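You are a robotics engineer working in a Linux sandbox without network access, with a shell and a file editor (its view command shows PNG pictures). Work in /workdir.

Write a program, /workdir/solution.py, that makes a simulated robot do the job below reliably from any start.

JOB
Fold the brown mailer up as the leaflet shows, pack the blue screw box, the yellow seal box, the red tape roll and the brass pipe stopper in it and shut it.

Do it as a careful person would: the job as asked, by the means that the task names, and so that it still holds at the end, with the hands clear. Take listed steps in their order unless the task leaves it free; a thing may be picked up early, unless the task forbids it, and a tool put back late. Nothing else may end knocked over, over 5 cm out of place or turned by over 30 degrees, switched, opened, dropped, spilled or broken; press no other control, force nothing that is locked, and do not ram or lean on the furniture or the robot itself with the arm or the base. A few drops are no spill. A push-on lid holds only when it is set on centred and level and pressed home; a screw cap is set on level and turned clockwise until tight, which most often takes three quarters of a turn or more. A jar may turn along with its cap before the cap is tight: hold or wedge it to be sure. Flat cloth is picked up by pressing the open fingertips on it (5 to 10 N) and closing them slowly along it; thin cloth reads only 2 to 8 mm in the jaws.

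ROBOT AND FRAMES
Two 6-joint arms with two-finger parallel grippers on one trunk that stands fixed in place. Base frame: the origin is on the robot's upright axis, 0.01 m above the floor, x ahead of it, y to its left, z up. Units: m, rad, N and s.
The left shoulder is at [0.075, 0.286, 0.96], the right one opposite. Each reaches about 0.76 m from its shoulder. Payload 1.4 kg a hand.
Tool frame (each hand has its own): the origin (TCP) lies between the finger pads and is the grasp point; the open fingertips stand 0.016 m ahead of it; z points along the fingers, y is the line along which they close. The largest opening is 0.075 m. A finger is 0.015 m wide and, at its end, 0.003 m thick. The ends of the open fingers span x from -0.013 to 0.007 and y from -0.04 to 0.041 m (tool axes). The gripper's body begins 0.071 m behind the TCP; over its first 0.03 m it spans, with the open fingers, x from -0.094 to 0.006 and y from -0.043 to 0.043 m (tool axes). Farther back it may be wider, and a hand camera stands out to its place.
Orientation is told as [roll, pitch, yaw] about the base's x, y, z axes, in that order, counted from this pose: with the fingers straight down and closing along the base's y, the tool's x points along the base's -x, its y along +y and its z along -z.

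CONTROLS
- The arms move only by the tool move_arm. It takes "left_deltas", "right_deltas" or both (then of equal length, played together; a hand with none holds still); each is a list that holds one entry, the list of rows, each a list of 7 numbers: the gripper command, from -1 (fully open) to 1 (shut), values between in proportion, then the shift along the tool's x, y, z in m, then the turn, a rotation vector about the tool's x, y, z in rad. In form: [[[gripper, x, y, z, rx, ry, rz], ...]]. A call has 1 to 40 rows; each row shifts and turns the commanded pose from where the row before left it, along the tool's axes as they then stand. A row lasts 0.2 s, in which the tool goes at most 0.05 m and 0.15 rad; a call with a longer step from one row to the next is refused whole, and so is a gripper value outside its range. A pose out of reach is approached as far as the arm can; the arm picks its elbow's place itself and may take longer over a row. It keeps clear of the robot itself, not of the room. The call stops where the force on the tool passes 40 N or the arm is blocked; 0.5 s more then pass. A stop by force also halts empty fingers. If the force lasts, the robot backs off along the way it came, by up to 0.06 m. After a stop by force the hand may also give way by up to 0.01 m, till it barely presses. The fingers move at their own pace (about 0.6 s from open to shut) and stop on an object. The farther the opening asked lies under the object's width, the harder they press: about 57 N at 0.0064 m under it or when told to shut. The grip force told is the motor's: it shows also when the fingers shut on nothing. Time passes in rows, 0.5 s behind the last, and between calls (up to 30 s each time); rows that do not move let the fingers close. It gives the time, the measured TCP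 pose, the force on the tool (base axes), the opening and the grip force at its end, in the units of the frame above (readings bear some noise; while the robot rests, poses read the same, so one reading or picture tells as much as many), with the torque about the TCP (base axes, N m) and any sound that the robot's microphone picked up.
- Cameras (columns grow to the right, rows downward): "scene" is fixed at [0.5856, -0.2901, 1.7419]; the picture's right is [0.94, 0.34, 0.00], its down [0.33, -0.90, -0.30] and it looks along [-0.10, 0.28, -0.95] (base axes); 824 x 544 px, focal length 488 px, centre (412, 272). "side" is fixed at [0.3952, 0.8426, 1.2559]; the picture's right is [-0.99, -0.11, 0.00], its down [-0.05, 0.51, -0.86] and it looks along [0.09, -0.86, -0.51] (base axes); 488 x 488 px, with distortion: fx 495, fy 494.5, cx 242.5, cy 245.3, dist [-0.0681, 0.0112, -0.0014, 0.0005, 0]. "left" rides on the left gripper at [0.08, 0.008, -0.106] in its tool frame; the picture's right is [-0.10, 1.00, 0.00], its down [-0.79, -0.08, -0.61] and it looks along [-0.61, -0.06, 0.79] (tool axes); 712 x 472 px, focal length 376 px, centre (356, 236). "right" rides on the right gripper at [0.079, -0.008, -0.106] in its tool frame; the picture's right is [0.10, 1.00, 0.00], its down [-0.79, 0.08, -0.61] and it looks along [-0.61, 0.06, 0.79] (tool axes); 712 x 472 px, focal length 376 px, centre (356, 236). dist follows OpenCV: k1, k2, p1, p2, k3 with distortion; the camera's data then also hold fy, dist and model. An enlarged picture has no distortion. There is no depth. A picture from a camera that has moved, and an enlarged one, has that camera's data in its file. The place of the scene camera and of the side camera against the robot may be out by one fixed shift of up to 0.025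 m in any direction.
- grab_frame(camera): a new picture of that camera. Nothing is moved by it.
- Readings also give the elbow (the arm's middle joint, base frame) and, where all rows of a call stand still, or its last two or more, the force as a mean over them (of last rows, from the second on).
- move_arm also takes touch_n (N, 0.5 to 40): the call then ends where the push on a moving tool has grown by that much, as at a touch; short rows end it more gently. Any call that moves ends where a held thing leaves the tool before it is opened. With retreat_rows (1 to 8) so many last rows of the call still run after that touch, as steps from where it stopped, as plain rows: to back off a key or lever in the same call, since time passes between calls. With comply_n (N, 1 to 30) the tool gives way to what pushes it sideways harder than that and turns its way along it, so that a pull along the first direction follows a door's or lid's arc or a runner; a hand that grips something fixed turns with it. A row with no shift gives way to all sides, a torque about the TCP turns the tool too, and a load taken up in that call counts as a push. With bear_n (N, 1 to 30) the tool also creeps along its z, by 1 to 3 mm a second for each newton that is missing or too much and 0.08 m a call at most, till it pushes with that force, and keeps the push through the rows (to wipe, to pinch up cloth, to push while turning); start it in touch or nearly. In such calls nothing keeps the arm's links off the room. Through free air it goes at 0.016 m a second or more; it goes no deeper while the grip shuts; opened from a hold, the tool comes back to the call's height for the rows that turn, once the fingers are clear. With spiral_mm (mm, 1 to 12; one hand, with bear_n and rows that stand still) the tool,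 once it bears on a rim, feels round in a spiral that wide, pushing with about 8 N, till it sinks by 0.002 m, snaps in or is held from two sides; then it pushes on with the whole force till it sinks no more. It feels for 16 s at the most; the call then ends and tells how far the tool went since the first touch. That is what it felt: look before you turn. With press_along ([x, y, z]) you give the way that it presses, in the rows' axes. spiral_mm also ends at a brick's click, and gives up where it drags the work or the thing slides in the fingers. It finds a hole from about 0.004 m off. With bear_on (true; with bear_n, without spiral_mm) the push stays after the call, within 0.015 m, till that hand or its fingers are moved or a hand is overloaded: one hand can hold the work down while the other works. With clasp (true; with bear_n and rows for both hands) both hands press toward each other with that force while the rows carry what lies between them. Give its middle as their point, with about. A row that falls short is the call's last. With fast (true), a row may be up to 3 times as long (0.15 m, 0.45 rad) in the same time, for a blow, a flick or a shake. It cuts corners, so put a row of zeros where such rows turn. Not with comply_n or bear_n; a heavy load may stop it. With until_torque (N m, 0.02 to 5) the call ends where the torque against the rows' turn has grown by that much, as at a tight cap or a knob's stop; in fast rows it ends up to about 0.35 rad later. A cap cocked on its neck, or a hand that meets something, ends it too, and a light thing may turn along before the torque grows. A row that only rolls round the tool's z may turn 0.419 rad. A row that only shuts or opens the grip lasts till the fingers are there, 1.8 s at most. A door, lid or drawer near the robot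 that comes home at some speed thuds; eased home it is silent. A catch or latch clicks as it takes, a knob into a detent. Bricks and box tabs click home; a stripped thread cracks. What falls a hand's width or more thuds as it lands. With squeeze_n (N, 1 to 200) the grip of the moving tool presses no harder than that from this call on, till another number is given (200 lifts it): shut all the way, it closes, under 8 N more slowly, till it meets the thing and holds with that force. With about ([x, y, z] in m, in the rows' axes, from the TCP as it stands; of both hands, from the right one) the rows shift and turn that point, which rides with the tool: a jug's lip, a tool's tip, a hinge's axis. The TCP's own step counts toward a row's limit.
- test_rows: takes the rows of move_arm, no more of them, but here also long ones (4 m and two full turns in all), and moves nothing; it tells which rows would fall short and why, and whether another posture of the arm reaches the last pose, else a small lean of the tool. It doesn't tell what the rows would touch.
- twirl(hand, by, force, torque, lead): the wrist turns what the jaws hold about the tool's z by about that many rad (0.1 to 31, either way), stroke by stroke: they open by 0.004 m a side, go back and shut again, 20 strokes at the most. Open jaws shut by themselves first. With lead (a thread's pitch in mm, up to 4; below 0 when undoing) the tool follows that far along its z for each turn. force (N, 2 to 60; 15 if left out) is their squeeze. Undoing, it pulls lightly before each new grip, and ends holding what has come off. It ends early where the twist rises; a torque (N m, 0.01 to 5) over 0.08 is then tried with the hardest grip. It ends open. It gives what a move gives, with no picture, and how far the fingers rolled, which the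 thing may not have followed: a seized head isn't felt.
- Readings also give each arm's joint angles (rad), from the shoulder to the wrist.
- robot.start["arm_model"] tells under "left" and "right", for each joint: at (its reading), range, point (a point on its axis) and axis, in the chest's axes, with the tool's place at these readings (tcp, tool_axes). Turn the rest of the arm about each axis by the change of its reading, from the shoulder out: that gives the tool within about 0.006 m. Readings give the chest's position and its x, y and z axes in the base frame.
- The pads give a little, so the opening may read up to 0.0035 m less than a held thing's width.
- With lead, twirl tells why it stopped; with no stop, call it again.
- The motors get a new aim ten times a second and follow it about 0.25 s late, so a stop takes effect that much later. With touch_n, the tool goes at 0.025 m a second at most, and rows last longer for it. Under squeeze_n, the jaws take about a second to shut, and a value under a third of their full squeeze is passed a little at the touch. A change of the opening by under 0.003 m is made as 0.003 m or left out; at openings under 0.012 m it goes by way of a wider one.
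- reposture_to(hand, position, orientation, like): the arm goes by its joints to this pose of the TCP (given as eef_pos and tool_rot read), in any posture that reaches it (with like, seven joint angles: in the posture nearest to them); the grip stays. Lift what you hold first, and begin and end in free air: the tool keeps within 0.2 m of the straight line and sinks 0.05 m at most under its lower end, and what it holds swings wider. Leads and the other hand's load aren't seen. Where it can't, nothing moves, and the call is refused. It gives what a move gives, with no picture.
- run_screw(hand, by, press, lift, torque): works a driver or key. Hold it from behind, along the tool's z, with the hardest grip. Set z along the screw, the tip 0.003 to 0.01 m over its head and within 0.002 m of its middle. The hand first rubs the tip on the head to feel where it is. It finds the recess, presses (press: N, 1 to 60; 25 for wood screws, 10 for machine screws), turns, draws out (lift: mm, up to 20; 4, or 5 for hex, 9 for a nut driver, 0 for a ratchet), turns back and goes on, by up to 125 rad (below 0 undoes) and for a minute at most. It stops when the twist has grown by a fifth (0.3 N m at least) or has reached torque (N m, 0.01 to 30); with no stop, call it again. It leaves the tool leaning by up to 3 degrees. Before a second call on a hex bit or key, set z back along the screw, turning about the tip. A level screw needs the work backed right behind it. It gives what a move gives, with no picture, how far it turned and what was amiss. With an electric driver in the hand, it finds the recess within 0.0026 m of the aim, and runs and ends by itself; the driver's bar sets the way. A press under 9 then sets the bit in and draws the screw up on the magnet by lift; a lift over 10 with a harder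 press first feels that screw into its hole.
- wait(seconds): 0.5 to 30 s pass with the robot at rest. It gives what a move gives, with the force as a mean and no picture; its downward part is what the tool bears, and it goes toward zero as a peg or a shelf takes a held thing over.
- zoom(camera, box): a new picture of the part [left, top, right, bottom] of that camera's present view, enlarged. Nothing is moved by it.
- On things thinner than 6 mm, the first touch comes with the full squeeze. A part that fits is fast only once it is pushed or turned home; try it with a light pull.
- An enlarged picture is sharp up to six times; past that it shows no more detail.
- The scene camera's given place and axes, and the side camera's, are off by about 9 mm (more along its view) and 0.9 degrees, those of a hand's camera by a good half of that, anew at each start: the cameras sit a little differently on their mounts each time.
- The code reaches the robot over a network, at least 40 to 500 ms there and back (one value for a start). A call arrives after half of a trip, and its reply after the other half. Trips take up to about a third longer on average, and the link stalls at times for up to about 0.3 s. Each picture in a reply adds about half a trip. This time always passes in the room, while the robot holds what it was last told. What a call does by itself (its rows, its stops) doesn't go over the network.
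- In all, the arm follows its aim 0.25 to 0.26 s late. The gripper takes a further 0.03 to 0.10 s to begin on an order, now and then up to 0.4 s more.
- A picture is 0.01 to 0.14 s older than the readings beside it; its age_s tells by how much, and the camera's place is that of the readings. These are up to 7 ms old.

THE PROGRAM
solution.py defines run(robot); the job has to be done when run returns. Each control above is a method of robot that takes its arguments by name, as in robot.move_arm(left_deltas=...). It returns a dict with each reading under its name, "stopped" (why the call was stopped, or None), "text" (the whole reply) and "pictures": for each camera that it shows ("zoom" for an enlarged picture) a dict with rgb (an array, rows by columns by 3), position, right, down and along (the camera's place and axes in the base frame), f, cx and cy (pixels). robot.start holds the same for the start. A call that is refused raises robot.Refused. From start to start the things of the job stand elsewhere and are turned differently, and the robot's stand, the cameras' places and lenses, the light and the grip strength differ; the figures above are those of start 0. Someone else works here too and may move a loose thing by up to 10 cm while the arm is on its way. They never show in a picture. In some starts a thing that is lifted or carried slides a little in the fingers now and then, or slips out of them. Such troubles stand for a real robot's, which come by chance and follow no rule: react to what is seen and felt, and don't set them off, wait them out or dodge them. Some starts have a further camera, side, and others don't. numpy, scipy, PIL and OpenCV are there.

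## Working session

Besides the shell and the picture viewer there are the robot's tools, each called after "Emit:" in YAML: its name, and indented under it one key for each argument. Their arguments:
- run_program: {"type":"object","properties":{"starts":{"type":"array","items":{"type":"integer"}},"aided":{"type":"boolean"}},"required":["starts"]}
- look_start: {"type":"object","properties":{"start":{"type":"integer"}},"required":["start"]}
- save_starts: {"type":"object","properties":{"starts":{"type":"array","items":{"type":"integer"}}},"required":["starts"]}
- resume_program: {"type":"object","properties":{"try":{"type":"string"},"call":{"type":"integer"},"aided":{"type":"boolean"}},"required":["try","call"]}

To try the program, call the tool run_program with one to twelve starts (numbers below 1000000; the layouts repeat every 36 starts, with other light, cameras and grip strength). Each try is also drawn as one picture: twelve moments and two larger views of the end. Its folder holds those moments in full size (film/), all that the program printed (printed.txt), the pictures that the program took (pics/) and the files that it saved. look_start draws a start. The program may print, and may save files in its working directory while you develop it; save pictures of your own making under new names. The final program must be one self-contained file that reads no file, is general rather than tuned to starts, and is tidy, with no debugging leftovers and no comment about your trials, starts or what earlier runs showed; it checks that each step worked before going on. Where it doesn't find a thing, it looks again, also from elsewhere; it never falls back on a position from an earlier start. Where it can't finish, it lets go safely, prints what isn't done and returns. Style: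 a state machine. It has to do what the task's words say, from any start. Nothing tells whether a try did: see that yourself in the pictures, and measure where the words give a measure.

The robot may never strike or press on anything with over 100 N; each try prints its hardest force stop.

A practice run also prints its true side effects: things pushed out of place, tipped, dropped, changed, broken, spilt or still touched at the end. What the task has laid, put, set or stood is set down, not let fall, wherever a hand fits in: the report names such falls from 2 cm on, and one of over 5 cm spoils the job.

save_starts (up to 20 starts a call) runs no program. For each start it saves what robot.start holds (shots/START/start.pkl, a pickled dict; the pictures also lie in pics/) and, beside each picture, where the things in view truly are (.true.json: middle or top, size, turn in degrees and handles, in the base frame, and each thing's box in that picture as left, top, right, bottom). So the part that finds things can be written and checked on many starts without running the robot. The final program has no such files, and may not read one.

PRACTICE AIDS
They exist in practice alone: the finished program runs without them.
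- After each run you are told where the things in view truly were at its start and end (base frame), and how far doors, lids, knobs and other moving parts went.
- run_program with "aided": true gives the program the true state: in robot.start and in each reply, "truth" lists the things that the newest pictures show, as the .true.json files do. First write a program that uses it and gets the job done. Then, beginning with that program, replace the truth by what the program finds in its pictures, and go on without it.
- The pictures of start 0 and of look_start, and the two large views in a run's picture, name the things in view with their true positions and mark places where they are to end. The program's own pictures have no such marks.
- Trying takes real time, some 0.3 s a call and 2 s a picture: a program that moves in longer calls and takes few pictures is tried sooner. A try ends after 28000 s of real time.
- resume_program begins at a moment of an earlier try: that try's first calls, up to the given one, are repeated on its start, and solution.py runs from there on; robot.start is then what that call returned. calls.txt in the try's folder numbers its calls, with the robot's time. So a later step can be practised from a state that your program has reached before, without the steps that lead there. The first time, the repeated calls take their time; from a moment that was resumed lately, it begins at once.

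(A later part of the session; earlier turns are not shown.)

```bash
cd /workdir && cat src/80_packing.py
```

```text
# ---------------------------------------------------------------- packing

STOWAGE = np.array([(-59, -42), (58, 50)])      # the part of the base that the wings and the tuck leave free
FAR = 565       # up to here from its shoulder, a hand takes a thing however it is turned
AHEAD = 3       # of a thing's middle stand the tips of the leaning fingers
CLEAR = 28      # at this height the fingertips are above the goods and the rim of the tray
ASKEW = 28      # a thing that is let go at less than this angle settles on its foot
# x, y and heading of the box about which each hand reaches into it best
PACKING = {'right': (375, 90, -96), 'left': (375, 220, -45)}


@dataclass
class Errand:
    """How a thing gets into the box: the jaws that take it, where it will lie, and the steps that set it there."""
    ease: float
    askew: float = 0
    jaws: Jaws = None
    packed: Lying = None
    steps: list = ()


class Packer(Folder):
    """Takes the goods from the tray into the box."""

    def extent(self, jaws, thing):
        """The size of a thing between these jaws, across them and upward."""
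        return thing.size if thing.rounding else abs((inv(jaws.frame) @ thing.frame)[:3, :3]) @ thing.size

    def taking(self, jaws, thing):
        """The steps that come down over a thing and straddle it."""
        width = min(OPEN, self.extent(jaws, thing)[0] + 17)
        steps = [jaws(0, width, 0, 0, up, y=AHEAD) for up in (45, 0)]
        return [steps[0].back(50, width), *steps]

    def stowed(self, size, rounding):
        """Where a thing lies as far in a back corner of the box as it and the fingers beside it have room."""
        thing = Lying(shift(z=FACE), size, rounding)
        fingers = list(product((-size[0] / 2 - 6, size[0] / 2 + 6), (-10, 0, 10), [0]))
        points = np.r_[thing.outline()[::3], thing.outline()[::9] / 2, fingers]
        spots = np.array(list(product(*np.linspace(STOWAGE[0] + size[:2] / 2, STOWAGE[1] - size[:2] / 2, 21).T, [0])))
        gaps = np.min([packed.beside(spots[:, None] + points).min(1) for packed in self.packed.values()], 0, initial=8)
        return thing.moved(shift(*spots[np.argmax(100 * gaps + abs(spots[:, 0]) + 1.1 * spots[:, 1])]))

    def setting(self, side, packed, lean):
        """The steps that set a thing down which was taken at this lean, and how far it is then from level."""
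        x, y, _ = packed.frame[:3, 3]
        jaws, size = Jaws(self, side, packed.frame, -1, np.interp(y, (-24, 33), (18, 45))), packed.size     # under the lid
        tilt = np.sign(x) * np.interp(abs(x) + size[0] / 2, (48, 66), (0, 11))      # away from the side wall
        low = dot(size[:2], abs(sin(np.array([tilt, jaws.pitch - lean])))) / 2 - 1
        return ([jaws(tilt, size[0] + 10, 0, 0, z, y=AHEAD - back)
                 for z, back in ((105, 23), (80, 3), (low + 12, 0), (low, 0))], abs(jaws.pitch - lean))

    def errand(self, name, sides=SIDES):
        """The most comfortable way to take a thing and to set it into the box, and of those the most nearly level one."""
        def comfort(errand):
            taking = errand.jaws.ease if errand.ease >= 0 else 0
            return min(errand.ease, 2 * EASY) + min(taking, 2 * EASY) / 4 - errand.askew / 1000
        thing, self.handled, errands = self.things[name], name, [Errand(-1)]
        stowed = cache(lambda *size: self.stowed(np.array(size), thing.rounding))
        frames = [inv(self.place) @ thing.frame @ turn(2, yaw * DEG)
                  for yaw in (KINDS[name] if thing.rounding else Kind).grips]
        for side in sides:
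            for jaws in self.options(frames, lambda jaws: self.taking(jaws, thing), [side], (14, 22, 30, 38), [-1],
                                     first=ENDS)[:6]:
                if jaws.ease >= 0:
                    packed = stowed(*self.extent(jaws, thing).round())
                    steps, askew = self.setting(side, packed, jaws.pitch)
                    errands.append(Errand(min(jaws.ease, self.ease(side, steps), (ASKEW - askew) / 50),
                                          askew, jaws, packed, steps))
        self.handled = None
        return max(errands, key=comfort)

    def with_tray_at(self, place):
        """The loose things as they lie once the tray has been drawn to this place."""
        tray = self.things[TRAY]
        return {name: thing.moved(place @ inv(tray.frame)) if tray.beside(thing.frame[:3, 3]) < 0 else thing
                for name, thing in self.things.items()}

    def tray_hand(self, goal):
        """The best hand, and its steps, to draw the tray to the goal by its rim."""
        tray, things = self.things[TRAY], self.things
        frames = [tray.frame @ turn(2, k * np.pi / 2) @ shift(tray.size[k % 2] / 2 - 1.5, part * tray.size[1 - k % 2])
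                  for k, part in product(range(4), (-.35, 0, .35))]
        frames = [inv(self.place) @ frame for frame in frames
                  if all(thing.beside(frame[:3, 3]) > 20 for thing in things.values() if thing is not tray)]
        self.things = {}
        jaws, path = self.towing(frames, tray.frame, goal, (90, 8, 24), False)
        self.things = things
        return jaws, path

    def last_look(self, side, name, height, over):
        """A thing as the hand that is to take it sees it from this height, or else from its step over the thing."""
        before = self.things[name]
        self.park(other(side))
        if not self.hover(side, before.frame[:3, 3], height):
            self.travel(side, replace(over, width=OPEN))
        thing = find_thing(self.view(side), KINDS[name], self.floor(name)) or self.search(name) and self.things[name]
        if not thing or norm(thing.frame[:3, 3] - before.frame[:3, 3]) > 25:
            raise Setback(f'the {name} is not where it was')
        return thing

    def draw_tray(self, goal):
        jaws, path = self.tray_hand(goal)
        self.p('tray', fm(self.things[TRAY].frame[:2,3],0), '->', fm(goal[:2,3],0), jaws.side, jaws.pitch, fm(jaws.ease,2))
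        if jaws.ease < 0:
            raise Setback('no hand can draw the tray')
        before = self.things[TRAY].frame
        off = (self.last_look(jaws.side, TRAY, 200, path[0]).frame - before)[:2, 3]
        self.p(' off', off)
        self.draw(jaws, [step.moved(shift(*off)) for step in path], 25)
        self.things = self.with_tray_at(goal)
        if not self.search(TRAY) or norm(self.things[TRAY].frame[:2, 3] - goal[:2, 3]) > 20:
            raise Setback('the tray did not come along')

    def fetch_tray(self):
        """Draws the tray near enough for a hand to take the goods on it, and moves the box out of the way of that."""
        def gap(place):
            points = apply(place @ inv(tray.frame), tray.outline())
            return min(OVERHANG - 5 - outside(self.table, points).max(),
                       np.inf if self.leaflet is None else outside(self.leaflet, points).min() - 40)

        def near(place):
            return all(norm((self.with_tray_at(place)[name].frame[:3, 3] - self.arms[side].shoulder)[:2]) < FAR
                       for name in goods)

        def rate():
            low = apply(self.place, self.rims()[self.rims()[:, 2] < 50])
            ease = min(tray.moved(between(tray.frame, goal, part) @ inv(tray.frame)).beside(low).min()
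                       for part in np.linspace(0, 1, 5)) / 100 - .1
            self.things, self.packed = self.with_tray_at(goal), dict(packed)
            for name in goods:
                if ease >= 0:
                    errand = self.errand(name, [side])
                    ease, self.packed[name] = min(ease, errand.ease), errand.packed
                    del self.things[name]
            self.things, self.packed = things, packed
            return ease if ease < 0 or near(tray.frame) else min(ease, self.tray_hand(goal)[0].ease)
        things, packed, tray = self.things, self.packed, self.things[TRAY]
        goods = [name for name in GOODS if name in things and tray.beside(things[name].frame[:3, 3]) < 0]
        for side, self.station in PACKING.items():
            for goal in free_places(tray.frame, tray.frame, gap, 3, fits=near):
                if rate() > TIGHT or self.bring(rate, TIGHT / 2, False):
                    if not near(tray.frame):
                        self.draw_tray(goal)
                    return
        raise Setback('there is no place for the tray within reach')

    def straddle(self, jaws, thing, kind):
        """Sets the open fingers down on both sides of a thing, centred on it by a close look."""
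        over = self.taking(jaws, thing)[1]
        self.travel(jaws.side, over)
        jaws.move([jaws(0, over.width, 0, 0, CLEAR, y=AHEAD)])
        view = self.view(jaws.side)
        seen = max((fit_thing(view, kind, np.eye(4), thing.frame, rim)[0]
                    for rim, _ in find_patches(view, kind, lambda point: thing.frame[2, 3])),
                   key=lambda lying: lying.score, default=thing)
        beside, ahead, _ = apply(inv(jaws.frame), seen.frame[:3, 3]) - jaws.tip()
        self.p('close', self.n, fm(seen.score,2), fm([beside, ahead]), 'lag', fm(jaws.tip()[0])); self.shot(view)
        if seen.score > .45 and abs(beside) < 14 and abs(ahead) < 20:
            jaws.trim[0] += beside
            jaws.move([jaws(0, over.width, 0, 0, CLEAR, y=AHEAD)])
        jaws.land(0, over.width, 0, 0, 0, AHEAD)
        self.see('landed', cam=jaws.side)

    def lay(self, jaws, path, squeeze):
        """Carries what the hand holds down these steps, lets go of it and comes back."""
        held = jaws.arm.width
        self.travel(jaws.side, replace(path[0], width=0), squeeze)
        jaws.expect(held, 6)
        jaws.move([replace(step, width=0) for step in path[1:]], pace=10, squeeze=squeeze)
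        jaws.expect(held, 6)
        jaws.arm.load = 0
        jaws.move(path[-1:] * 3 + path[::-1])

    def pack(self, name):
        """Takes a thing and sets it down in the box."""
        errand = self.within_reach(lambda: self.errand(name))
        jaws, side, arm = errand.jaws, errand.jaws.side, errand.jaws.arm
        thing = self.last_look(side, name, 100, self.taking(jaws, self.things[name])[0])
        turned = 0 if thing.rounding else (heading(thing.frame) - heading(jaws.frame) + 45) % 90 - 45
        jaws.local = inv(self.place) @ level(*thing.frame[:3, 3], heading(jaws.frame) + turned)
        self.straddle(jaws, thing, KINDS[name])
        size, squeeze, path = self.extent(jaws, thing), KINDS[name].squeeze, self.taking(jaws, thing)[1:]
        jaws.move([path[1], replace(path[1], width=0)], squeeze=squeeze)
        self.p('grip', name, side, jaws.pitch, fm(size[:2],0), fm(arm.width), fm(jaws.tip()), fm(jaws.force()[2],0), 'd', fm(thing.frame[:3, 3] - self.things[name].frame[:3, 3],0))
        jaws.expect(size[0] + KINDS[name].spare - 5, 5)       # any wider, and the tray's rim is in the grip too
        arm.load = norm(size[:2]) / 2
        try:
            jaws.move([jaws(0, 0, 0, 0, up, y=AHEAD) for up in (0, CLEAR)], squeeze=squeeze)
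            self.withdraw(side, squeeze)
            self.lay(jaws, errand.steps, squeeze)
        except Setback:
            if arm.load and arm.width > 10:
                self.lay(jaws, path, squeeze)
            else:
                self.things[name] = thing.moved(shift(*(arm.pose() - thing.frame)[:2, 3]))
            raise
        self.see(f'set {to_vector(errand.packed.frame)[[0,1,5]]} {errand.askew:.0f}', cam=side)
        self.packed[name] = errand.packed
        del self.things[name]

    def settle(self, name):
        """Packs a thing, unless it has slipped into the box and lies well there, or out of sight or reach."""
        seen, thing = self.search(name), self.things.get(name)
        if thing and self.inside(thing.frame[:3, 3]):
            packed = thing.moved(inv(self.place))
            if not seen or box_distance(packed.outline()[:, :2], *STOWAGE).max() < 5 or self.errand(name).ease < TIGHT:
                self.packed[name] = packed
                del self.things[name]
                return
        if not seen:
            raise Setback(f'the {name} is not to be seen')
        self.pack(name)

    def check_tray(self):
        """Makes sure that none of the goods has stayed on the tray."""
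        tray = self.things[TRAY]
        for view, name in product(islice(self.views(tray.frame[:3, 3], 170), 1), GOODS):
            thing = find_thing(view, KINDS[name], self.floor(name))
            if thing and thing.score > SURE and tray.beside(thing.frame[:3, 3]) < 0:
                self.things[name] = thing
                del self.packed[name]
                raise Setback(f'the {name} is still on the tray')
```

```bash
cd /workdir && cat src/90_job.py
```

```text
# ---------------------------------------------------------------- the job

# x, y and heading of the mailer about which the arms reach each part of the work best
FLAT_WORK, WALL_WORK, WING_WORK, LID_WORK = (385, 110, -50), (425, 100, -84), (370, 50, -80), (365, 50, -98)
RAISED = 16     # from this angle on a finger fits under a flap
LIDS = (0, 55), (18, 65), (35, 65), (50, 60), (55, 45), (72, 100), (90, 90)     # angles at which lid and tuck come to rest
LEANING = {'back wall': range(0, 60, 2)}
TRIES = 5


def side_folds(side):
    return {f'{side} outer wall': range(0, 93, 3), f'{side} inner wall': range(0, 150, 5)}


class Job(Packer):
    """The states of the job: each one does what is still missing of its part and gives the next state."""

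    home = None     # where the tray stood

    def review(self, folds):
        """Finds the mailer, and after a setback these folds too."""
        if self.tries and 'back wall' in folds:
            self.right_blank()
        self.locate(folds if self.tries else None)

    def find_blank(self):
        self.survey(3)
        self.map_table()
        return self.centre_blank

    def centre_blank(self):
        self.station = FLAT_WORK
        self.locate()
        self.bring()
        return self.calibrate_arms

    def calibrate_arms(self):
        self.survey(len(GAUGING))
        for side in SIDES:
            self.feel_tips(side)
        if self.search(TRAY):
            self.home = self.things[TRAY].frame
        return self.lift_edges

    def stand(self, name, least, *bent_to):
        """Raises a flap of the flat blank until it stays at the least angle or more."""
        if self.angles.get(name, 0) >= least:
            return
        for _ in range(4):
            self.locate({name: range(0, 112, 4)} if self.tries or self.angles.get(name, 0) > 60 else None)
            if self.angles.get(name, 0) < RAISED:
                self.lift(name)
            elif self.angles[name] < least:
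                self.bend(name, *bent_to)
            if self.angles.get(name, 0) >= least:
                self.tries = 0
                return
        raise Setback(f'the {name} does not stay up')

    def lift_edges(self):
        for name in ('left inner wall', 'right inner wall', 'left back ear', 'right back ear', 'front wall'):
            self.stand(name, RAISED)
        return self.stand_flaps

    def stand_flaps(self):
        """Close to the trunk, a standing right ear is in the way of the hand that bends the front wall."""
        self.stand('left back ear', 85, 128, 158)
        if self.place[0, 3] > 355:
            self.stand('right back ear', 85, 128, 158)
        self.stand('front wall', 83, 149, 149)
        self.angles.update({f'{side} front ear': -14 for side in SIDES})      # the table has bent them back
        self.stand('right back ear', 85, 128, 158)
        return self.crease_back_wall

    def crease_back_wall(self):
        self.review(LEANING)
        self.crease_back()
        self.locate(LEANING)
        if self.angles['back wall'] < 30:
            raise Setback('the back wall does not stay up')
        return self.turn_front_ears

    def turn_front_ears(self):
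        self.station = WALL_WORK
        self.review({**LEANING, **{f'{side} front ear': range(-20, 104, 4) for side in SIDES}})
        self.bring()
        for side in SIDES:
            name = f'{side} front ear'
            if self.angles[name] < 85 or self.angles['front wall'] < 82:
                self.locate()
                self.swing_ear(side)
            if self.angles[name] < 85:
                raise Setback(f'the {name} does not stay in')
        self.locate({'front wall': range(68, 93, 4), 'back wall': range(24, 60, 2)})
        if self.angles['front wall'] < 82:
            raise Setback('the front wall leans out')
        return self.lock_right_wall

    def lock_wall(self, rolling, *raising):
        for jaws in raising:
            self.raise_side(jaws)
        self.roll(rolling)
        if rolling.side == 'right':
            self.ease_back()
        self.press_tabs(rolling)
        self.release(other(rolling.side), 40)
        self.release(rolling.side, 30)

    def lock_right_wall(self):
        self.review({'back wall': range(0, 93, 2), **side_folds('right')})
        self.lock_wall(*self.hold_back())
        return self.lock_left_wall

    def lock_left_wall(self):
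        self.review(side_folds('left'))
        self.lock_wall(*self.hold_wall())
        return self.bring_tray

    def tray_offset(self):
        return norm((self.things[TRAY].frame - self.home)[:2, 3])

    def bring_tray(self):
        self.locate()
        for name in (TRAY, *GOODS):
            self.search(name)
        if TRAY in self.things:
            if self.home is None or not self.tries and self.tray_offset() > 40:     # someone has moved it
                self.home = self.things[TRAY].frame
            self.fetch_tray()
        return self.pack_goods

    def pack_goods(self):
        for name in GOODS:
            if name not in self.packed:
                self.locate()
                self.settle(name)
                return self.pack_goods
        if self.search(TRAY):
            self.check_tray()
        return self.return_tray

    def return_tray(self):
        if self.home is not None and self.search(TRAY) and self.tray_offset() > 15:
            frame = self.things[TRAY].frame
            self.draw_tray(level(*self.home[:3, 3], heading(frame) + (heading(self.home) - heading(frame) + 90) % 180 - 90))
        return self.fold_right_wing

    def fold_right_wing(self):
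        self.station = WING_WORK
        self.review({'right wing': range(0, 112, 4)})
        self.free_wing(self.fold_wing('right', False))
        self.release('left', 40)
        return self.fold_tuck

    def fold_tuck(self):
        self.locate()
        self.crease_tuck()
        return self.shut_box

    def find_lid(self):
        """Finds the mailer, and gives the angle of its lid."""
        rests = [(lid, tuck) for lid, tuck in LIDS if lid >= rest_after(self.angles.get('lid', 0) - 15)]
        for view in self.views(apply(self.place, (0, 0, 60)), 200):
            shares = []
            for self.angles['lid'], self.angles['tuck'] in rests:
                shares.append(self.match(view).share + .05 * (self.angles['lid'] == 90))
            lid, _ = self.angles['lid'], self.angles['tuck'] = rests[np.argmax(shares)]
            folds = {'lid': range(lid - 10, lid + 11, 2), 'tuck': range(30, 80, 5), 'left wing': (103, 80, 50, 25, 0)}
            if self.recognise(view, folds if lid < TUCKED else None):
                return self.angles['lid']
        raise Setback('the mailer is not to be seen')

    def shut_box(self):
        self.station = LID_WORK
        if not self.tries or self.find_lid() < TUCKED:
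            self.locate()
            self.angles['lid'] = np.clip(self.angles['lid'], 28, 46) if self.covered() else 0     # where the hand holds it
            clamp = self.fold_wing('left', True)
            self.release('right', 40)
            self.shut_lid(clamp)
        self.locate()
        home = self.press_lid()
        if self.find_lid() < 90 or not home:
            raise Setback('the lid does not stay shut')

    def let_go(self):
        """Frees both hands and parks them, as far as that goes."""
        for side, arm in self.arms.items():
            arm.load = 0
            if not self.is_parked(side):
                with suppress(Exception):
                    self.release(side, min(OPEN, max(40, arm.width + 10)))
        for side in SIDES * 2:
            with suppress(Exception):
                self.park(side)

    def work(self, state):
        """Runs the states; one that meets with a setback is begun again."""
        while state:
            try:
                self.p('==', self.n, state.__name__)
                state, self.tries = state(), 0
            except Exception as setback:        # also a refused call, or a picture that no fit makes sense of
                print(f'Setback in {state.__name__}: {setback}')
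                self.p('!!', self.n, setback); self.failed()
                self.let_go()
                self.tries += 1
                if self.tries == TRIES:
                    print('Not done:', state.__name__.replace('_', ' '), 'and all that follows it.')
                    return
        print('The mailer is folded, packed and shut.')


def run(robot):
    job = Job(robot)
    job.work(job.find_blank)
```

View /workdir/runs/153_start1036/film.png

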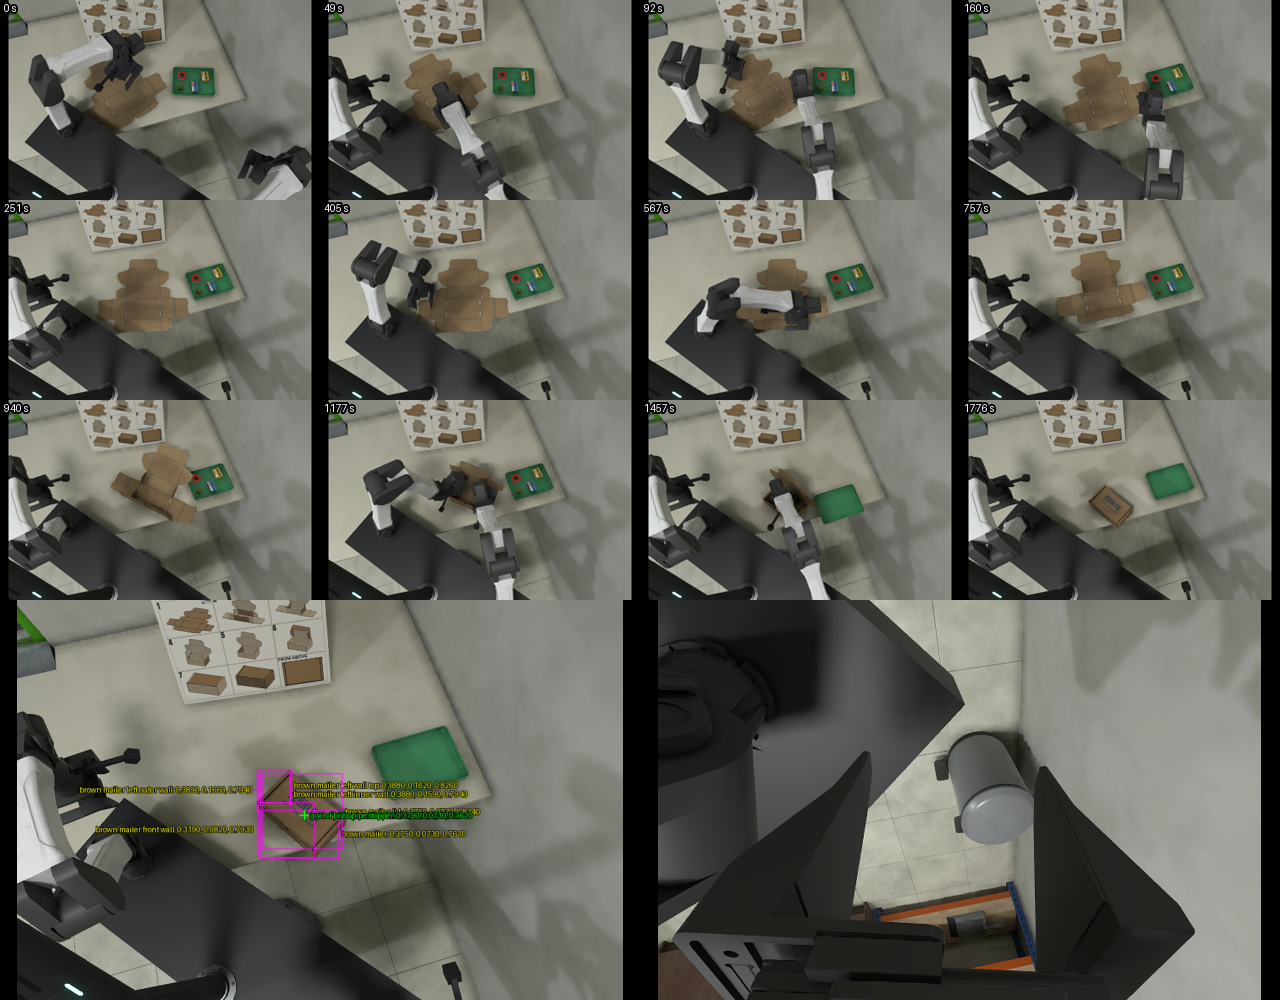

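```bash
cd /workdir && sed -n 1,90p runs/153_start1036/calls.txt | cut -c1-160; ls runs/153_start1036/pics | grep png | head -50
```

```text
1 5.1 s move_arm
2 11.4 s move_arm
3 11.7 s grab_frame
4 12.5 s zoom
5 18.2 s move_arm
6 18.4 s grab_frame
7 24.3 s move_arm
8 24.5 s grab_frame
9 32.0 s move_arm
10 32.2 s grab_frame
11 41.5 s move_arm
12 48.8 s move_arm
13 49.0 s grab_frame
14 54.7 s move_arm
15 55.0 s grab_frame
16 63.4 s move_arm
17 63.7 s grab_frame
18 72.7 s move_arm
19 73.0 s grab_frame
20 73.7 s zoom
21 74.4 s grab_frame
22 74.8 s zoom
23 75.4 s grab_frame
24 76.0 s zoom
25 81.9 s move_arm
26 83.8 s move_arm
27 85.6 s move_arm
28 92.1 s move_arm
29 94.1 s move_arm
30 97.2 s move_arm
31 102.0 s move_arm
32 103.2 s move_arm
33 104.2 s move_arm
34 106.3 s move_arm
35 109.3 s move_arm
36 114.0 s move_arm
37 120.6 s move_arm
38 120.8 s zoom
39 127.1 s move_arm
40 129.1 s move_arm
41 130.8 s move_arm
42 137.2 s move_arm
43 139.2 s move_arm
44 142.4 s move_arm
45 147.9 s move_arm
46 149.5 s move_arm
47 150.5 s move_arm
48 152.9 s move_arm
49 155.7 s move_arm
50 160.3 s move_arm
51 166.0 s move_arm
52 166.3 s zoom
53 172.4 s move_arm
54 174.4 s move_arm
55 176.1 s move_arm
56 182.6 s move_arm
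57 184.6 s move_arm
58 186.6 s move_arm
59 189.9 s move_arm
60 191.3 s move_arm
61 192.3 s move_arm
62 194.5 s move_arm
63 197.1 s move_arm
64 202.0 s move_arm
65 208.7 s move_arm
66 208.9 s zoom
67 215.6 s move_arm
68 217.6 s move_arm
69 219.7 s move_arm
70 225.4 s move_arm
71 227.4 s move_arm
72 229.4 s move_arm
73 231.9 s move_arm
74 233.1 s move_arm
75 234.1 s move_arm
76 236.3 s move_arm
77 238.9 s move_arm
78 244.2 s move_arm
79 250.1 s move_arm
80 250.4 s zoom
81 251.1 s grab_frame
82 251.9 s zoom
83 258.2 s move_arm
84 258.4 s grab_frame
85 264.0 s move_arm
86 264.3 s grab_frame
87 271.9 s move_arm
88 272.1 s grab_frame
89 277.2 s move_arm
90 277.5 s grab_frame
000_left.png
000_right.png
000_scene.png
000_side.png
005_scene.png
006_zoom.png
009_left.png
012_left.png
015_left.png
020_right.png
023_right.png
026_right.png
029_scene.png
030_zoom.png
031_scene.png
032_zoom.png
033_scene.png
034_zoom.png
054_zoom.png
072_zoom.png
090_zoom.png
107_zoom.png
108_scene.png
109_zoom.png
111_left.png
113_left.png
116_left.png
118_left.png
120_left.png
123_left.png
125_left.png
127_left.png
131_right.png
133_right.png
136_right.png
138_right.png
140_right.png
143_right.png
145_right.png
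147_right.png
149_scene.png
150_zoom.png
162_zoom.png
163_zoom.png
165_left.png
174_left.png
177_zoom.png
179_right.png
188_right.png
190_zoom.png
```

```bash
cd /workdir && cat src/50_cell.py
```

```text
# ---------------------------------------------------------------- moving and looking

PARKINGS = [np.array([swing, -38, 130, 78, 90, 80]) * DEG for swing in range(-65, -136, -10)]     # folded up over the trunk
WORKPLACE = np.array(list(product(range(240, 601, 40), range(-120, 361, 40), [770])))
SURE = .75          # a thing that fits a picture this well is not looked for any further
LEAFLET = 290       # height of the leaflet, which leans back on its stand


def other(side):
    return SIDES[side == 'left']


def parking(arm, eye):
    """The joint angles at which an arm rests without hiding much of the work from this eye."""
    def cost(q):
        centres, radii = arm.balls(q, OPEN)
        return (norm(cross(unit(WORKPLACE - eye)[:, None], centres - eye)) < radii).any(1).mean() - q[0] / 5
    return min(PARKINGS, key=cost)


class Cell:
    """The robot at the table, and what it knows about the mailer."""

    def __init__(self, robot):
        self.robot = robot
        self.arms = {side: Arm(side, robot.start) for side in SIDES}
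        self.parked = {side: parking(arm, camera_pose(robot.start['pictures']['scene'])[:3, 3])
                       for side, arm in self.arms.items()}
        self.place = level(380, 0, 750, 0)      # the middle of the arms' reach: where the search begins
        self.height = self.place[2, 3]
        self.angles = {}
        self.things, self.packed = {}, {}       # the loose things by name: on the table, and in the mailer's frame
        self.handled = None                     # the one that a hand is meant to touch
        self.leaflet = self.table = None        # fences round the leaflet and round what is known to be table
        self.lean = np.zeros(3)                 # of the leaflet
        self.scene_error, self.scene_calibrated = np.eye(4), False
        self.tints = dict.fromkeys(robot.start['pictures'], 0)
        self.shots = []
        self.heard = ''
        self.tries = 0                          # of the present piece of work that have failed

    def call(self, name, **arguments):
        reply = getattr(self.robot, name)(**arguments)
        self.heard += str(reply.get('heard', ''))
        for side, arm in self.arms.items():
            if side + '_eef_pos' in reply:
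                arm.note(reply)
        return reply

    def send(self, orders, pace, spin, squeeze):
        """Plays lists of (pose, opening), one for each hand, with at most pace and spin to a row."""
        marks = {side: [(self.arms[side].order, None)] for side in orders}
        for k in range(max(map(len, orders.values()))):
            goals = {side: path[min(k, len(path) - 1)] for side, path in orders.items()}
            ways = [to_vector(inv(marks[side][-1][0]) @ goals[side][0]) for side in orders]
            count = int(max(max(norm(way[:3]) / pace, norm(way[3:]) / spin) for way in ways) - 1e-6) + 1
            for side, (pose, opening) in goals.items():
                marks[side] += [(between(marks[side][-1][0], pose, (i + 1) / count), opening) for i in range(count)]
        rows = {side + '_deltas': [[[float(np.clip(1 - 2 * opening / OPEN, -1, 1)),
                                     *(to_vector(inv(last) @ pose) * np.repeat([.001, DEG], 3)).tolist()]
                                    for (last, _), (pose, opening) in zip(path, path[1:41])]]
                for side, path in marks.items()}
        reply = self.call('move_arm', **rows, squeeze_n=squeeze)
        trouble = reply['stopped'] or 'out of reach' in reply['text'] and 'a pose was out of reach'
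        eased = (not any(arm.load for arm in self.arms.values())        # card that gives way feels like a loss
                 and re.search(r'row (\d+).*left the tool', trouble or ''))
        done = int(eased[1]) if eased else 40
        rest = {side: path[done + 1:] or path[-1:] for side, path in marks.items()}
        for side, arm in self.arms.items():
            if side in marks:
                arm.order, arm.opening = marks[side][:done + 1][-1]
                arm.squeeze = squeeze
            if reply['stopped'] or trouble and side in marks:
                rest.setdefault(side, [(arm.order, arm.opening)])
                arm.order = arm.read
        if trouble and not eased:
            raise Setback(trouble)
        if eased or max(map(len, marks.values())) > done + 1:
            self.send(rest, pace, spin, squeeze)

    def move(self, paths, pace=12, spin=6, squeeze=200):
        """Takes each hand named in paths through its steps."""
        orders = {}
        for side, steps in paths.items():
            arm = self.arms[side]
            true, q = arm.aim(steps)
            if arm.leeway(q).min() < -.12 or self.room(side, (true, q), steps[0].width, None) < -10:
                raise Setback(f'the {side} arm cannot make this move')
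            poses = arm.tool(np.clip(q, arm.low + .005, arm.high - .005))
            orders[side] = [(pose, step.width) for pose, step in zip(poses, steps)]
        self.send(orders, pace, spin, squeeze)

    def sweep(self, side, steps=None):
        """Centres and radii of balls that cover an arm along these steps, or as it stands: truly, and as it reads."""
        arm = self.arms[side]
        q = np.array(arm.aim(steps)) if steps else arm.joints(np.array([[arm.pose()] * 2, [arm.read, arm.order]]))
        centres, radii = arm.balls(q, max(step.width for step in steps) if steps else arm.width)
        return centres.reshape(2, -1, 3), np.tile(radii, q.shape[1])

    def room(self, side, q, width, beside):
        """The least distance of the arm, at its true and its read angles, from the trunk, itself and the balls beside it."""
        centres, radii = self.arms[side].balls(np.array(q), width)
        nearest = np.min([box_distance(centres, *box) for box in TRUNK], 0)
        if beside:
            apart = [(cdist(mine.reshape(-1, 3), others) - beside[1]).min(1) for mine, others in zip(centres, beside[0])]
            nearest = np.minimum(nearest, np.reshape(apart, nearest.shape) - 4)
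        camera = centres[..., [CAMERA], :]
        own = min(norm(centres[0, ..., -5:, :] - camera[0]).min() - radii[-1],
                  norm(camera - self.arms[side].shoulder).min() - SHOULDER)
        return min((nearest - radii).min(), own - radii[CAMERA])

    def clutter(self, points):
        """How far the points are from the loose things and from the leaflet."""
        far = [thing.distance(points) for name, thing in self.things.items() if name != self.handled]
        if self.leaflet is not None:
            high = points[..., 2:] - self.height
            far.append(np.maximum(outside(self.leaflet, points - high * self.lean) - 12, high[..., 0] - LEAFLET))
        return np.min(far, 0, initial=1000)

    def clearance(self, side, q, step, first=0):
        """The least distance of the arm's balls from other things and, from the first on, from table and mailer."""
        centres, radii = self.arms[side].balls(q, step.width)
        frames = (self.place if step.place is None else step.place) @ panel_frames({**self.angles, **step.angles})
        nearest = np.minimum(card_distance(frames, centres), centres[..., 2] - self.place[2, 3])
        return min((nearest - radii)[..., first:].min(), (self.clutter(centres) - radii).min())

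    def ease(self, side, steps, beside=None, first=BLADES):
        """How comfortably a hand can make these steps, its first balls touching the work; below 0 it cannot."""
        arm, width = self.arms[side], max(step.width for step in steps)
        leeway = arm.leeway(arm.undrifted(np.array([step.pose for step in steps])) - arm.offset).min()
        if leeway < -.05:
            return leeway - 1
        true, ordered = arm.aim(steps)
        ease = min(leeway, arm.leeway(ordered).min(), self.room(side, (true, ordered), width, beside) / 150)
        return ease if ease < 0 else min(ease, *(self.clearance(side, *part, first) / 20 for part in zip(true, steps)))

    def find_way(self, side, step, margin):
        """The shortest way, as joint angles, on which a hand gets to a step with this margin all round, or None."""
        arm, beside = self.arms[side], self.sweep(other(side))
        ends = np.array([arm.joints(arm.order), arm.aim([step])[1][0]])
        hand = Step(step.pose, max(arm.width, step.width))

        def free(q):
            true = arm.true_angles(q)
            return np.array([self.room(side, (true, q), hand.width, beside), self.clearance(side, true, hand),
                             arm.leeway(q).min() * 500, 500 - abs(arm.tool(q)[..., 1, 3]).max()])

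        def raised(q, height, lean):
            pose = arm.tool(q)
            inward = unit((arm.shoulder - pose[:3, 3]) * [1, 1, 0]) * lean
            return np.clip(arm.joints(shift(*(inward + Z) * height) @ pose), arm.low + .05, arm.high - .05)

        def leg(a, b):
            return np.linspace(marks[a], marks[b], int(abs(marks[b] - marks[a]).max() / .07) + 2)[1:]
        need, chance = np.minimum(margin, np.minimum(*map(free, ends)) - [2, 2, 2, 30]), np.random.default_rng(margin)
        marks = [raised(*how) for how in product([*ends, ends.mean(0)], (50, 110, 180), (.2, 1))]
        marks += [q + chance.normal(0, spread, 6) for q, spread in product(marks, (.15, .3, .45, .6))]
        marks = np.array([*ends, *(q for q in marks if all(free(q) >= need))])
        apart = cdist(marks, marks, w=(4, 4, 3, 1, 1, .3))
        queue, reached = [(apart[0, k] + apart[k, 1], apart[0, k], [0, k]) for k in range(1, len(marks))], {0}
        heapify(queue)
        while queue:
            _, far, route = heappop(queue)
            if route[-1] not in reached and all(free(leg(*route[-2:])) >= need):
                if route[-1] == 1:
                    return np.concatenate(list(map(leg, route, route[1:])))
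                reached.add(route[-1])
                for k, more in enumerate(apart[route[-1]]):
                    heappush(queue, (far + more + apart[k, 1], far + more, route + [k]))
        return None

    def travel(self, side, step, squeeze=200):
        """Takes a hand through free air to a step."""
        arm = self.arms[side]
        for margin in (15 + 10 * self.tries, 15, 5)[not self.tries:]:
            if (path := self.find_way(side, step, margin)) is not None:
                self.send({side: [(pose, step.width) for pose in arm.tool(path)]}, 48, 8.4, squeeze)
                if norm(to_vector(inv(arm.order) @ arm.read) / np.repeat([8, 3], 3)) > 1 + arm.load:
                    arm.order = arm.read
                return
        raise Setback(f'the {side} arm finds no free way')

    def is_parked(self, side):
        return abs(self.arms[side].joints(self.arms[side].read) - self.parked[side]).max() < .15

    def park(self, *sides):
        for arm in map(self.arms.get, sides):
            if not self.is_parked(arm.side):
                self.travel(arm.side, Step(arm.tool(arm.true_angles(self.parked[arm.side])), OPEN))

    def dwell(self, seconds=7):
        """Holds still while a bent crease takes its set."""
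        if trouble := self.call('wait', seconds=seconds)['stopped']:
            for arm in self.arms.values():
                arm.order = arm.read
            raise Setback(trouble)

    def view(self, camera, box=None):
        """A new picture, with the parts that the robot hides marked."""
        reply = (self.call('grab_frame', camera=camera) if box is None else
                 self.call('zoom', camera=camera, box=[int(edge) for edge in box]))
        picture = reply['pictures'][camera if box is None else 'zoom']
        if camera in SIDES:
            arm = self.arms[camera]
            view = View(picture, arm.pose(False) @ arm.mount, self.tints[camera])
            view.hide_hand(arm.pose(False), arm.width)
        else:
            error = self.scene_error if camera == 'scene' else np.eye(4)
            view = View(picture, error @ camera_pose(picture), self.tints[camera])
        self.tints[camera] = view.tints
        view.hide_box(TRUNK[0])
        for side, arm in self.arms.items():
            if side != camera:
                view.hide_balls(*arm.balls(arm.joints(arm.pose(False)), arm.width))
        return view

    def overhead(self, point, radius):
        """An enlarged picture from the scene camera of what lies within radius of a point."""
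        picture = self.robot.start['pictures']['scene']
        size = np.array(picture['rgb'].shape[1::-1])
        x, y, depth = apply(inv(self.scene_error @ camera_pose(picture)), point)
        half = size / size[1] * min(radius * picture['f'] / depth, size[1] / 2 - 1)
        middle = np.clip([picture['cx'], picture['cy']] + picture['f'] * np.array([x, y]) / depth, half, size - half)
        return self.view('scene', [*middle - half, *middle + half])

    def match(self, view, free=None, doubt=(10, 10, 1, .15, .15, 4)):
        """The best fit of the mailer to a view; free names panels and the angles that they may have."""
        flat, fits = level(*self.place[:2, 3], self.height, heading(self.place)), []
        for reach, turns in ((0, [0]), (45, range(-12, 13, 2)), (150, range(-40, 41, 2))):
            place, angles = find_mailer(view, flat, self.angles, reach, turns) if reach else flat, dict(self.angles)
            if free:
                place = fit_mailer(view, place, angles, doubt, (), (14, 8, 4)).place
                for name, choices in free.items():
                    angles[name] = find_angle(view, place, angles, name, choices)
            fits.append(fit_mailer(view, place, angles, doubt, list(free or ()), (14, 8, 4, 3, 3)[bool(free):]))
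            if fits[-1].share > .75:
                break
        return max(fits, key=lambda fit: fit.share * fit.matched.sum() ** .5)

    def hover(self, side, point, lowest):
        """Takes a hand to where its camera looks down on a point; tells whether there is such a place."""
        shoulder = self.arms[side].shoulder
        away = (point - shoulder) * [1, 1, 0]
        for height, farthest in product((lowest, lowest + 50), (470, 420, 370)):
            x, y, _ = shoulder + unit(away) * np.clip(norm(away) - .8 * height + 35, 250, farthest)
            step = Step(level(x, y, self.height + height, heading(axes(X, away, Z))) @ turn(1, np.pi), OPEN)
            if self.ease(side, [step], first=0) > .05:
                self.travel(side, step)
                return True
        return False

    def views(self, point, radius):
        """Pictures of what lies about a point: by the scene camera if it shows that well, then by each hand from above."""
        self.park(*SIDES)
        if self.scene_calibrated:
            view = self.overhead(point, radius)
            if view.sample(view.seen, view.project(point + radius / 3 * rounded((2, 2, 0), 1)[0])[0]).mean() > .5:
                yield view
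        for side in SIDES if point[1] > 0 else SIDES[::-1]:
            if self.hover(side, point, 200):
                view = self.view(side)
                self.park(side)
                yield view

    def overviews(self):
        """Wide pictures of the table by the left hand, for what the scene camera does not show."""
        self.park(*SIDES)
        for bearing in (-15, 12, -45, 40):
            if self.hover('left', apply(level(*self.arms['left'].shoulder, bearing), 400 * X), 240):
                yield self.view('left')

    def recognise(self, view, free=None):
        """Brings the mailer's place, and the free angles, up to date; tells whether the view shows the mailer."""
        for doubt in (1, 4):
            fit = self.match(view, free, doubt=(10, 10, doubt, .15 * doubt, .15 * doubt, 4))
            if fit.share >= .5 and fit.matched.sum() >= 40:
                self.place = fit.place
                self.angles.update({name: fit.angles[name] for name in free or () if fit.matched[family(name)].sum() > 5})
                return True
        return False

    def locate(self, free=None):
        """Finds the mailer again, with both hands out of the way."""
        if not any(self.recognise(view, free) for view in self.views(apply(self.place, (0, 50, 30)), 260)):
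            raise Setback('the mailer is not to be seen')

    def inside(self, point):
        return box_distance(apply(inv(self.place), point)[:2], (-88, -56), (88, 56)) < 0

    def floor(self, name):
        """What tells how high the surface is on which this thing lies at a point: nan where a packed one lies."""
        def height(point):
            if any(packed.moved(self.place).beside(point) < 0 for packed in self.packed.values()):
                return np.nan
            on_tray = name != TRAY and TRAY in self.things and self.things[TRAY].beside(point) < 0
            return self.height - CARD / 2 + (4 if on_tray else CARD * self.inside(point))
        return height

    def search(self, name):
        """Finds a loose thing: where it was or on the tray, where any camera shows its colour, or from elsewhere."""
        def views():
            nearby = self.views((last.frame if last else self.place)[:3, 3], 100 + (last or kind).size[1] / 3)
            yield from islice(nearby, bool(last))
            for camera in sorted(set(self.robot.start['pictures']) - set(SIDES)):
                for _, foot in find_patches(self.view(camera), kind, floor):
                    yield from islice(self.views(foot, 100 + kind.size[1] / 3), 1 + (camera != 'scene'))
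            yield from nearby
        kind, floor, found = KINDS[name], self.floor(name), []
        last = self.things.get(name) or self.things.get(TRAY)
        self.park(*SIDES)
        for view in views():
            if thing := find_thing(view, kind, floor):
                found.append(thing)
                if thing.score > SURE:
                    break
        self.p('search', self.n, name, *[fm([*thing.frame[:2, 3], thing.score * 100], 0) + ' |' for thing in found])
        if found:
            self.things[name] = max(found, key=lambda thing: thing.score)
        return bool(found)

    def gauge(self, side, step):
        """Takes one picture of the flat blank for the calibration of the arms."""
        arm = self.arms[side]
        self.travel(side, step)
        view = self.view(side)
        flat = level(*self.place[:3, 3], heading(self.place))
        fits = [fit_mailer(view, find_mailer(view, shift(z=rise) @ flat, {}, 75, range(-12, 13, 2)), {},
                           (20, 20, 20, 4, 4, 4), (), (30, 20, 14, 8, 4, 3, 3))
                for rise in ((0,) if any(shot[0] == side for shot in self.shots) else (-25, 0, 25))]
        fit = max(fits, key=lambda fit: fit.share)
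        if fit.share > .7 and fit.matched.sum() > 80:
            self.shots.append((side, arm.joints(arm.read), inv(fit.place) @ view.pose,
                               find_camera_place(view, arm.drawn_mount)))
            self.calibrate()

    def calibrate(self):
        """Fits the errors of the arms, the cameras' mounts and the blank's place to the pictures taken."""
        for side, arm in self.arms.items():
            places = [shot[3] for shot in self.shots if shot[0] == side and shot[3] is not None]
            if places:
                arm.drawn_mount[:3, 3] = np.median(places, 0)
        rough, tips = level(*self.place[:3, 3], heading(self.place)), shift(6, 0, 15.5)
        likely = np.repeat([.3, .6, 3, .3, .4, 3], [1, 2, 3, 6, 3, 3])

        def misses(v):
            self.place, out = rough @ level(*v[36:]), [v[:36]]
            for arm, part in zip(self.arms.values(), v[:36].reshape(2, 18) * likely):
                arm.offset, arm.flex = part[:6] * DEG, FLEX * (1 + part[6:12])
                arm.mount = tips @ from_vector([0, 0, 0, *part[12:15]]) @ inv(tips) @ arm.drawn_mount
                arm.drift = (arm.tool(HOME) - arm.tool(HOME + arm.sag(HOME)))[:3, 3] + part[15:]
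                shots = [shot for shot in self.shots if shot[0] == arm.side]
                if shots:
                    true = arm.tool(arm.true_angles(np.array([shot[1] for shot in shots])))
                    seen = self.place @ np.array([shot[2] for shot in shots]) @ inv(arm.mount)
                    out += [to_vector(d) / np.repeat([1, .3], 3) for d in inv(true) @ seen]
            return np.concatenate(out)
        misses(least_squares(misses, np.zeros(40), loss='soft_l1', f_scale=2, x_scale=10, max_nfev=40).x)
```

```bash
cd /workdir && P=runs/153_start1036/pics; python3 mont.py 3 0.55 $P/029_scene.png $P/030_zoom.png $P/032_zoom.png $P/034_zoom.png $P/054_zoom.png $P/072_zoom.png $P/090_zoom.png $P/107_zoom.png $P/150_zoom.png; grep -n "def " src/60_hands.py src/70_folding.py
```

```text
src/60_hands.py:25:    def frame(self):
src/60_hands.py:29:    def arm(self):
src/60_hands.py:32:    def __call__(self, tilt, width, finger, x, z, force=(0, 0), grip=None, y=0):
src/60_hands.py:45:    def on_flap(self, angle, radius, push=0, grip=0, y=0):
src/60_hands.py:49:    def sweeping(self, name, angle, share=1., out=0, grip=None, radius=38, lean=0):
src/60_hands.py:57:    def palming(self, width, point, push, tilt=0):
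src/60_hands.py:62:    def palm(self):
src/60_hands.py:65:    def move(self, steps, **options):
src/60_hands.py:68:    def tip(self, finger=0):
src/60_hands.py:71:    def lag(self, step):
src/60_hands.py:75:    def tilt(self):
src/60_hands.py:79:    def force(self):
src/60_hands.py:82:    def expect(self, thickness=CARD, slack=4):
src/60_hands.py:87:    def land(self, tilt, width, finger, x, z=FACE, y=0):
src/60_hands.py:100:def first_leg(start, goal, gap):
src/60_hands.py:110:def free_places(start, wish, gap, count, spacing=.25, turns=(0,), fits=lambda place: True):
src/60_hands.py:124:def grips(name):
src/60_hands.py:134:    def options(self, frames, steps, sides=SIDES, pitches=range(-40, 41, 10), flips=(1, -1), beside=None, first=BLADES):
src/60_hands.py:136:        def awkward(jaws):
src/60_hands.py:148:    def within_reach(self, plan):
src/60_hands.py:159:    def choose(self, frames, steps, partner=None, **choices):
src/60_hands.py:161:        def plan():
src/60_hands.py:176:    def pressing(self, jaws):
src/60_hands.py:179:    def presser(self, worker, steps):
src/60_hands.py:186:    def press(self, jaws):
src/60_hands.py:191:    def take(self, jaws, steps, thickness=CARD, squeeze=200):
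src/60_hands.py:197:    def withdraw(self, side, squeeze=200):
src/60_hands.py:207:    def release(self, side, width):
src/60_hands.py:213:    def along(self, step, name, angles):
src/60_hands.py:220:    def blank_by_scene(self):
src/60_hands.py:228:    def blank_by_hand(self):
src/60_hands.py:236:    def survey(self, count):
src/60_hands.py:238:        def taken(side):
src/60_hands.py:264:    def map_table(self):
src/60_hands.py:276:    def feel_tips(self, side):
src/60_hands.py:285:    def rims(self):
src/60_hands.py:289:    def covered(self):
src/60_hands.py:293:    def bring(self, rate=lambda: 1, least=0, keen=True):
src/60_hands.py:295:        def gap(place):
src/60_hands.py:300:        def rated(place):
src/60_hands.py:326:    def haul(self, paths, squeeze=200):
src/60_hands.py:328:        def onward(side, step):
src/60_hands.py:339:    def slide(self, goal):
src/60_hands.py:341:        def dragging(jaws):
src/60_hands.py:375:    def towing(self, frames, start, goal, grip, mailer):
src/60_hands.py:377:        def steps(jaws):
src/60_hands.py:387:    def draw(self, jaws, path, squeeze=200):
src/60_hands.py:393:    def tow(self, goal):
src/70_folding.py:12:    def lift(self, name):
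src/70_folding.py:48:    def pinching(self, jaws, name, tilt, depth=20, spare=9):
src/70_folding.py:53:        def closing(angle, push, more=None, deep=depth):
src/70_folding.py:62:    def pinch(self, jaws, name, tilt):
src/70_folding.py:73:    def bend(self, name, turned, top):
src/70_folding.py:75:        def pushing(jaws, radius, angle, tilt, width, share=1):
src/70_folding.py:80:        def onward(jaws, radius):
src/70_folding.py:85:        def back(jaws, radius):
src/70_folding.py:92:        def steps(jaws):
src/70_folding.py:104:    def swing_ear(self, side):
src/70_folding.py:108:        def at(jaws, angle, wall, height=38, grip=0):
src/70_folding.py:112:        def steps(jaws):
src/70_folding.py:132:    def by_ear(self, jaws, angle, grip=0, push=0):
src/70_folding.py:137:    def over_ear(self, jaws, angle):
src/70_folding.py:140:    def take_back(self, sides, top, after, partner):
src/70_folding.py:145:        def steps(jaws):
src/70_folding.py:159:    def crease_back(self):
src/70_folding.py:161:        def after(jaws):
src/70_folding.py:174:    def right_blank(self):
src/70_folding.py:176:        def steps(jaws):
src/70_folding.py:182:    def hold_back(self):
src/70_folding.py:195:    def raised(self, jaws, angle, force):
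src/70_folding.py:202:    def raising(self, jaws):
src/70_folding.py:206:    def rolling(self, jaws):
src/70_folding.py:208:        def folded(angle, radius, tilt):
src/70_folding.py:221:    def side_hands(self, holder, holding):
src/70_folding.py:231:    def raise_side(self, jaws):
src/70_folding.py:242:    def roll(self, jaws):
src/70_folding.py:257:    def ease_back(self):
src/70_folding.py:262:    def press_tabs(self, jaws):
src/70_folding.py:264:        def press(width, tilt, most, clicks=np.inf):
src/70_folding.py:281:    def hold_wall(self):
src/70_folding.py:283:        def steps(jaws):
src/70_folding.py:291:    def steadying(self, jaws):
src/70_folding.py:297:    def steadier(self, worker, steps):
src/70_folding.py:307:    def steady(self, jaws):
src/70_folding.py:313:    def crease_tuck(self):
src/70_folding.py:315:        def steps(jaws):
src/70_folding.py:334:    def fold_wing(self, side, last):
src/70_folding.py:341:        def steps(jaws):
src/70_folding.py:346:        def partner(jaws, path):
src/70_folding.py:360:    def freeing(self, jaws):
src/70_folding.py:369:    def free_wing(self, jaws, placed=lambda step: step):
src/70_folding.py:374:    def tucking(self, jaws):
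src/70_folding.py:380:    def lowered(self, step, lid, push=0):
src/70_folding.py:384:    def leading(self, step, push=0):
src/70_folding.py:387:    def lowering(self, jaws, held):
src/70_folding.py:394:    def lid_hand(self, clamp, clamping):
src/70_folding.py:396:        def steps(jaws):
src/70_folding.py:405:    def shut_lid(self, clamp):
src/70_folding.py:410:        def lower(part, lag):
src/70_folding.py:443:    def press_lid(self):
```

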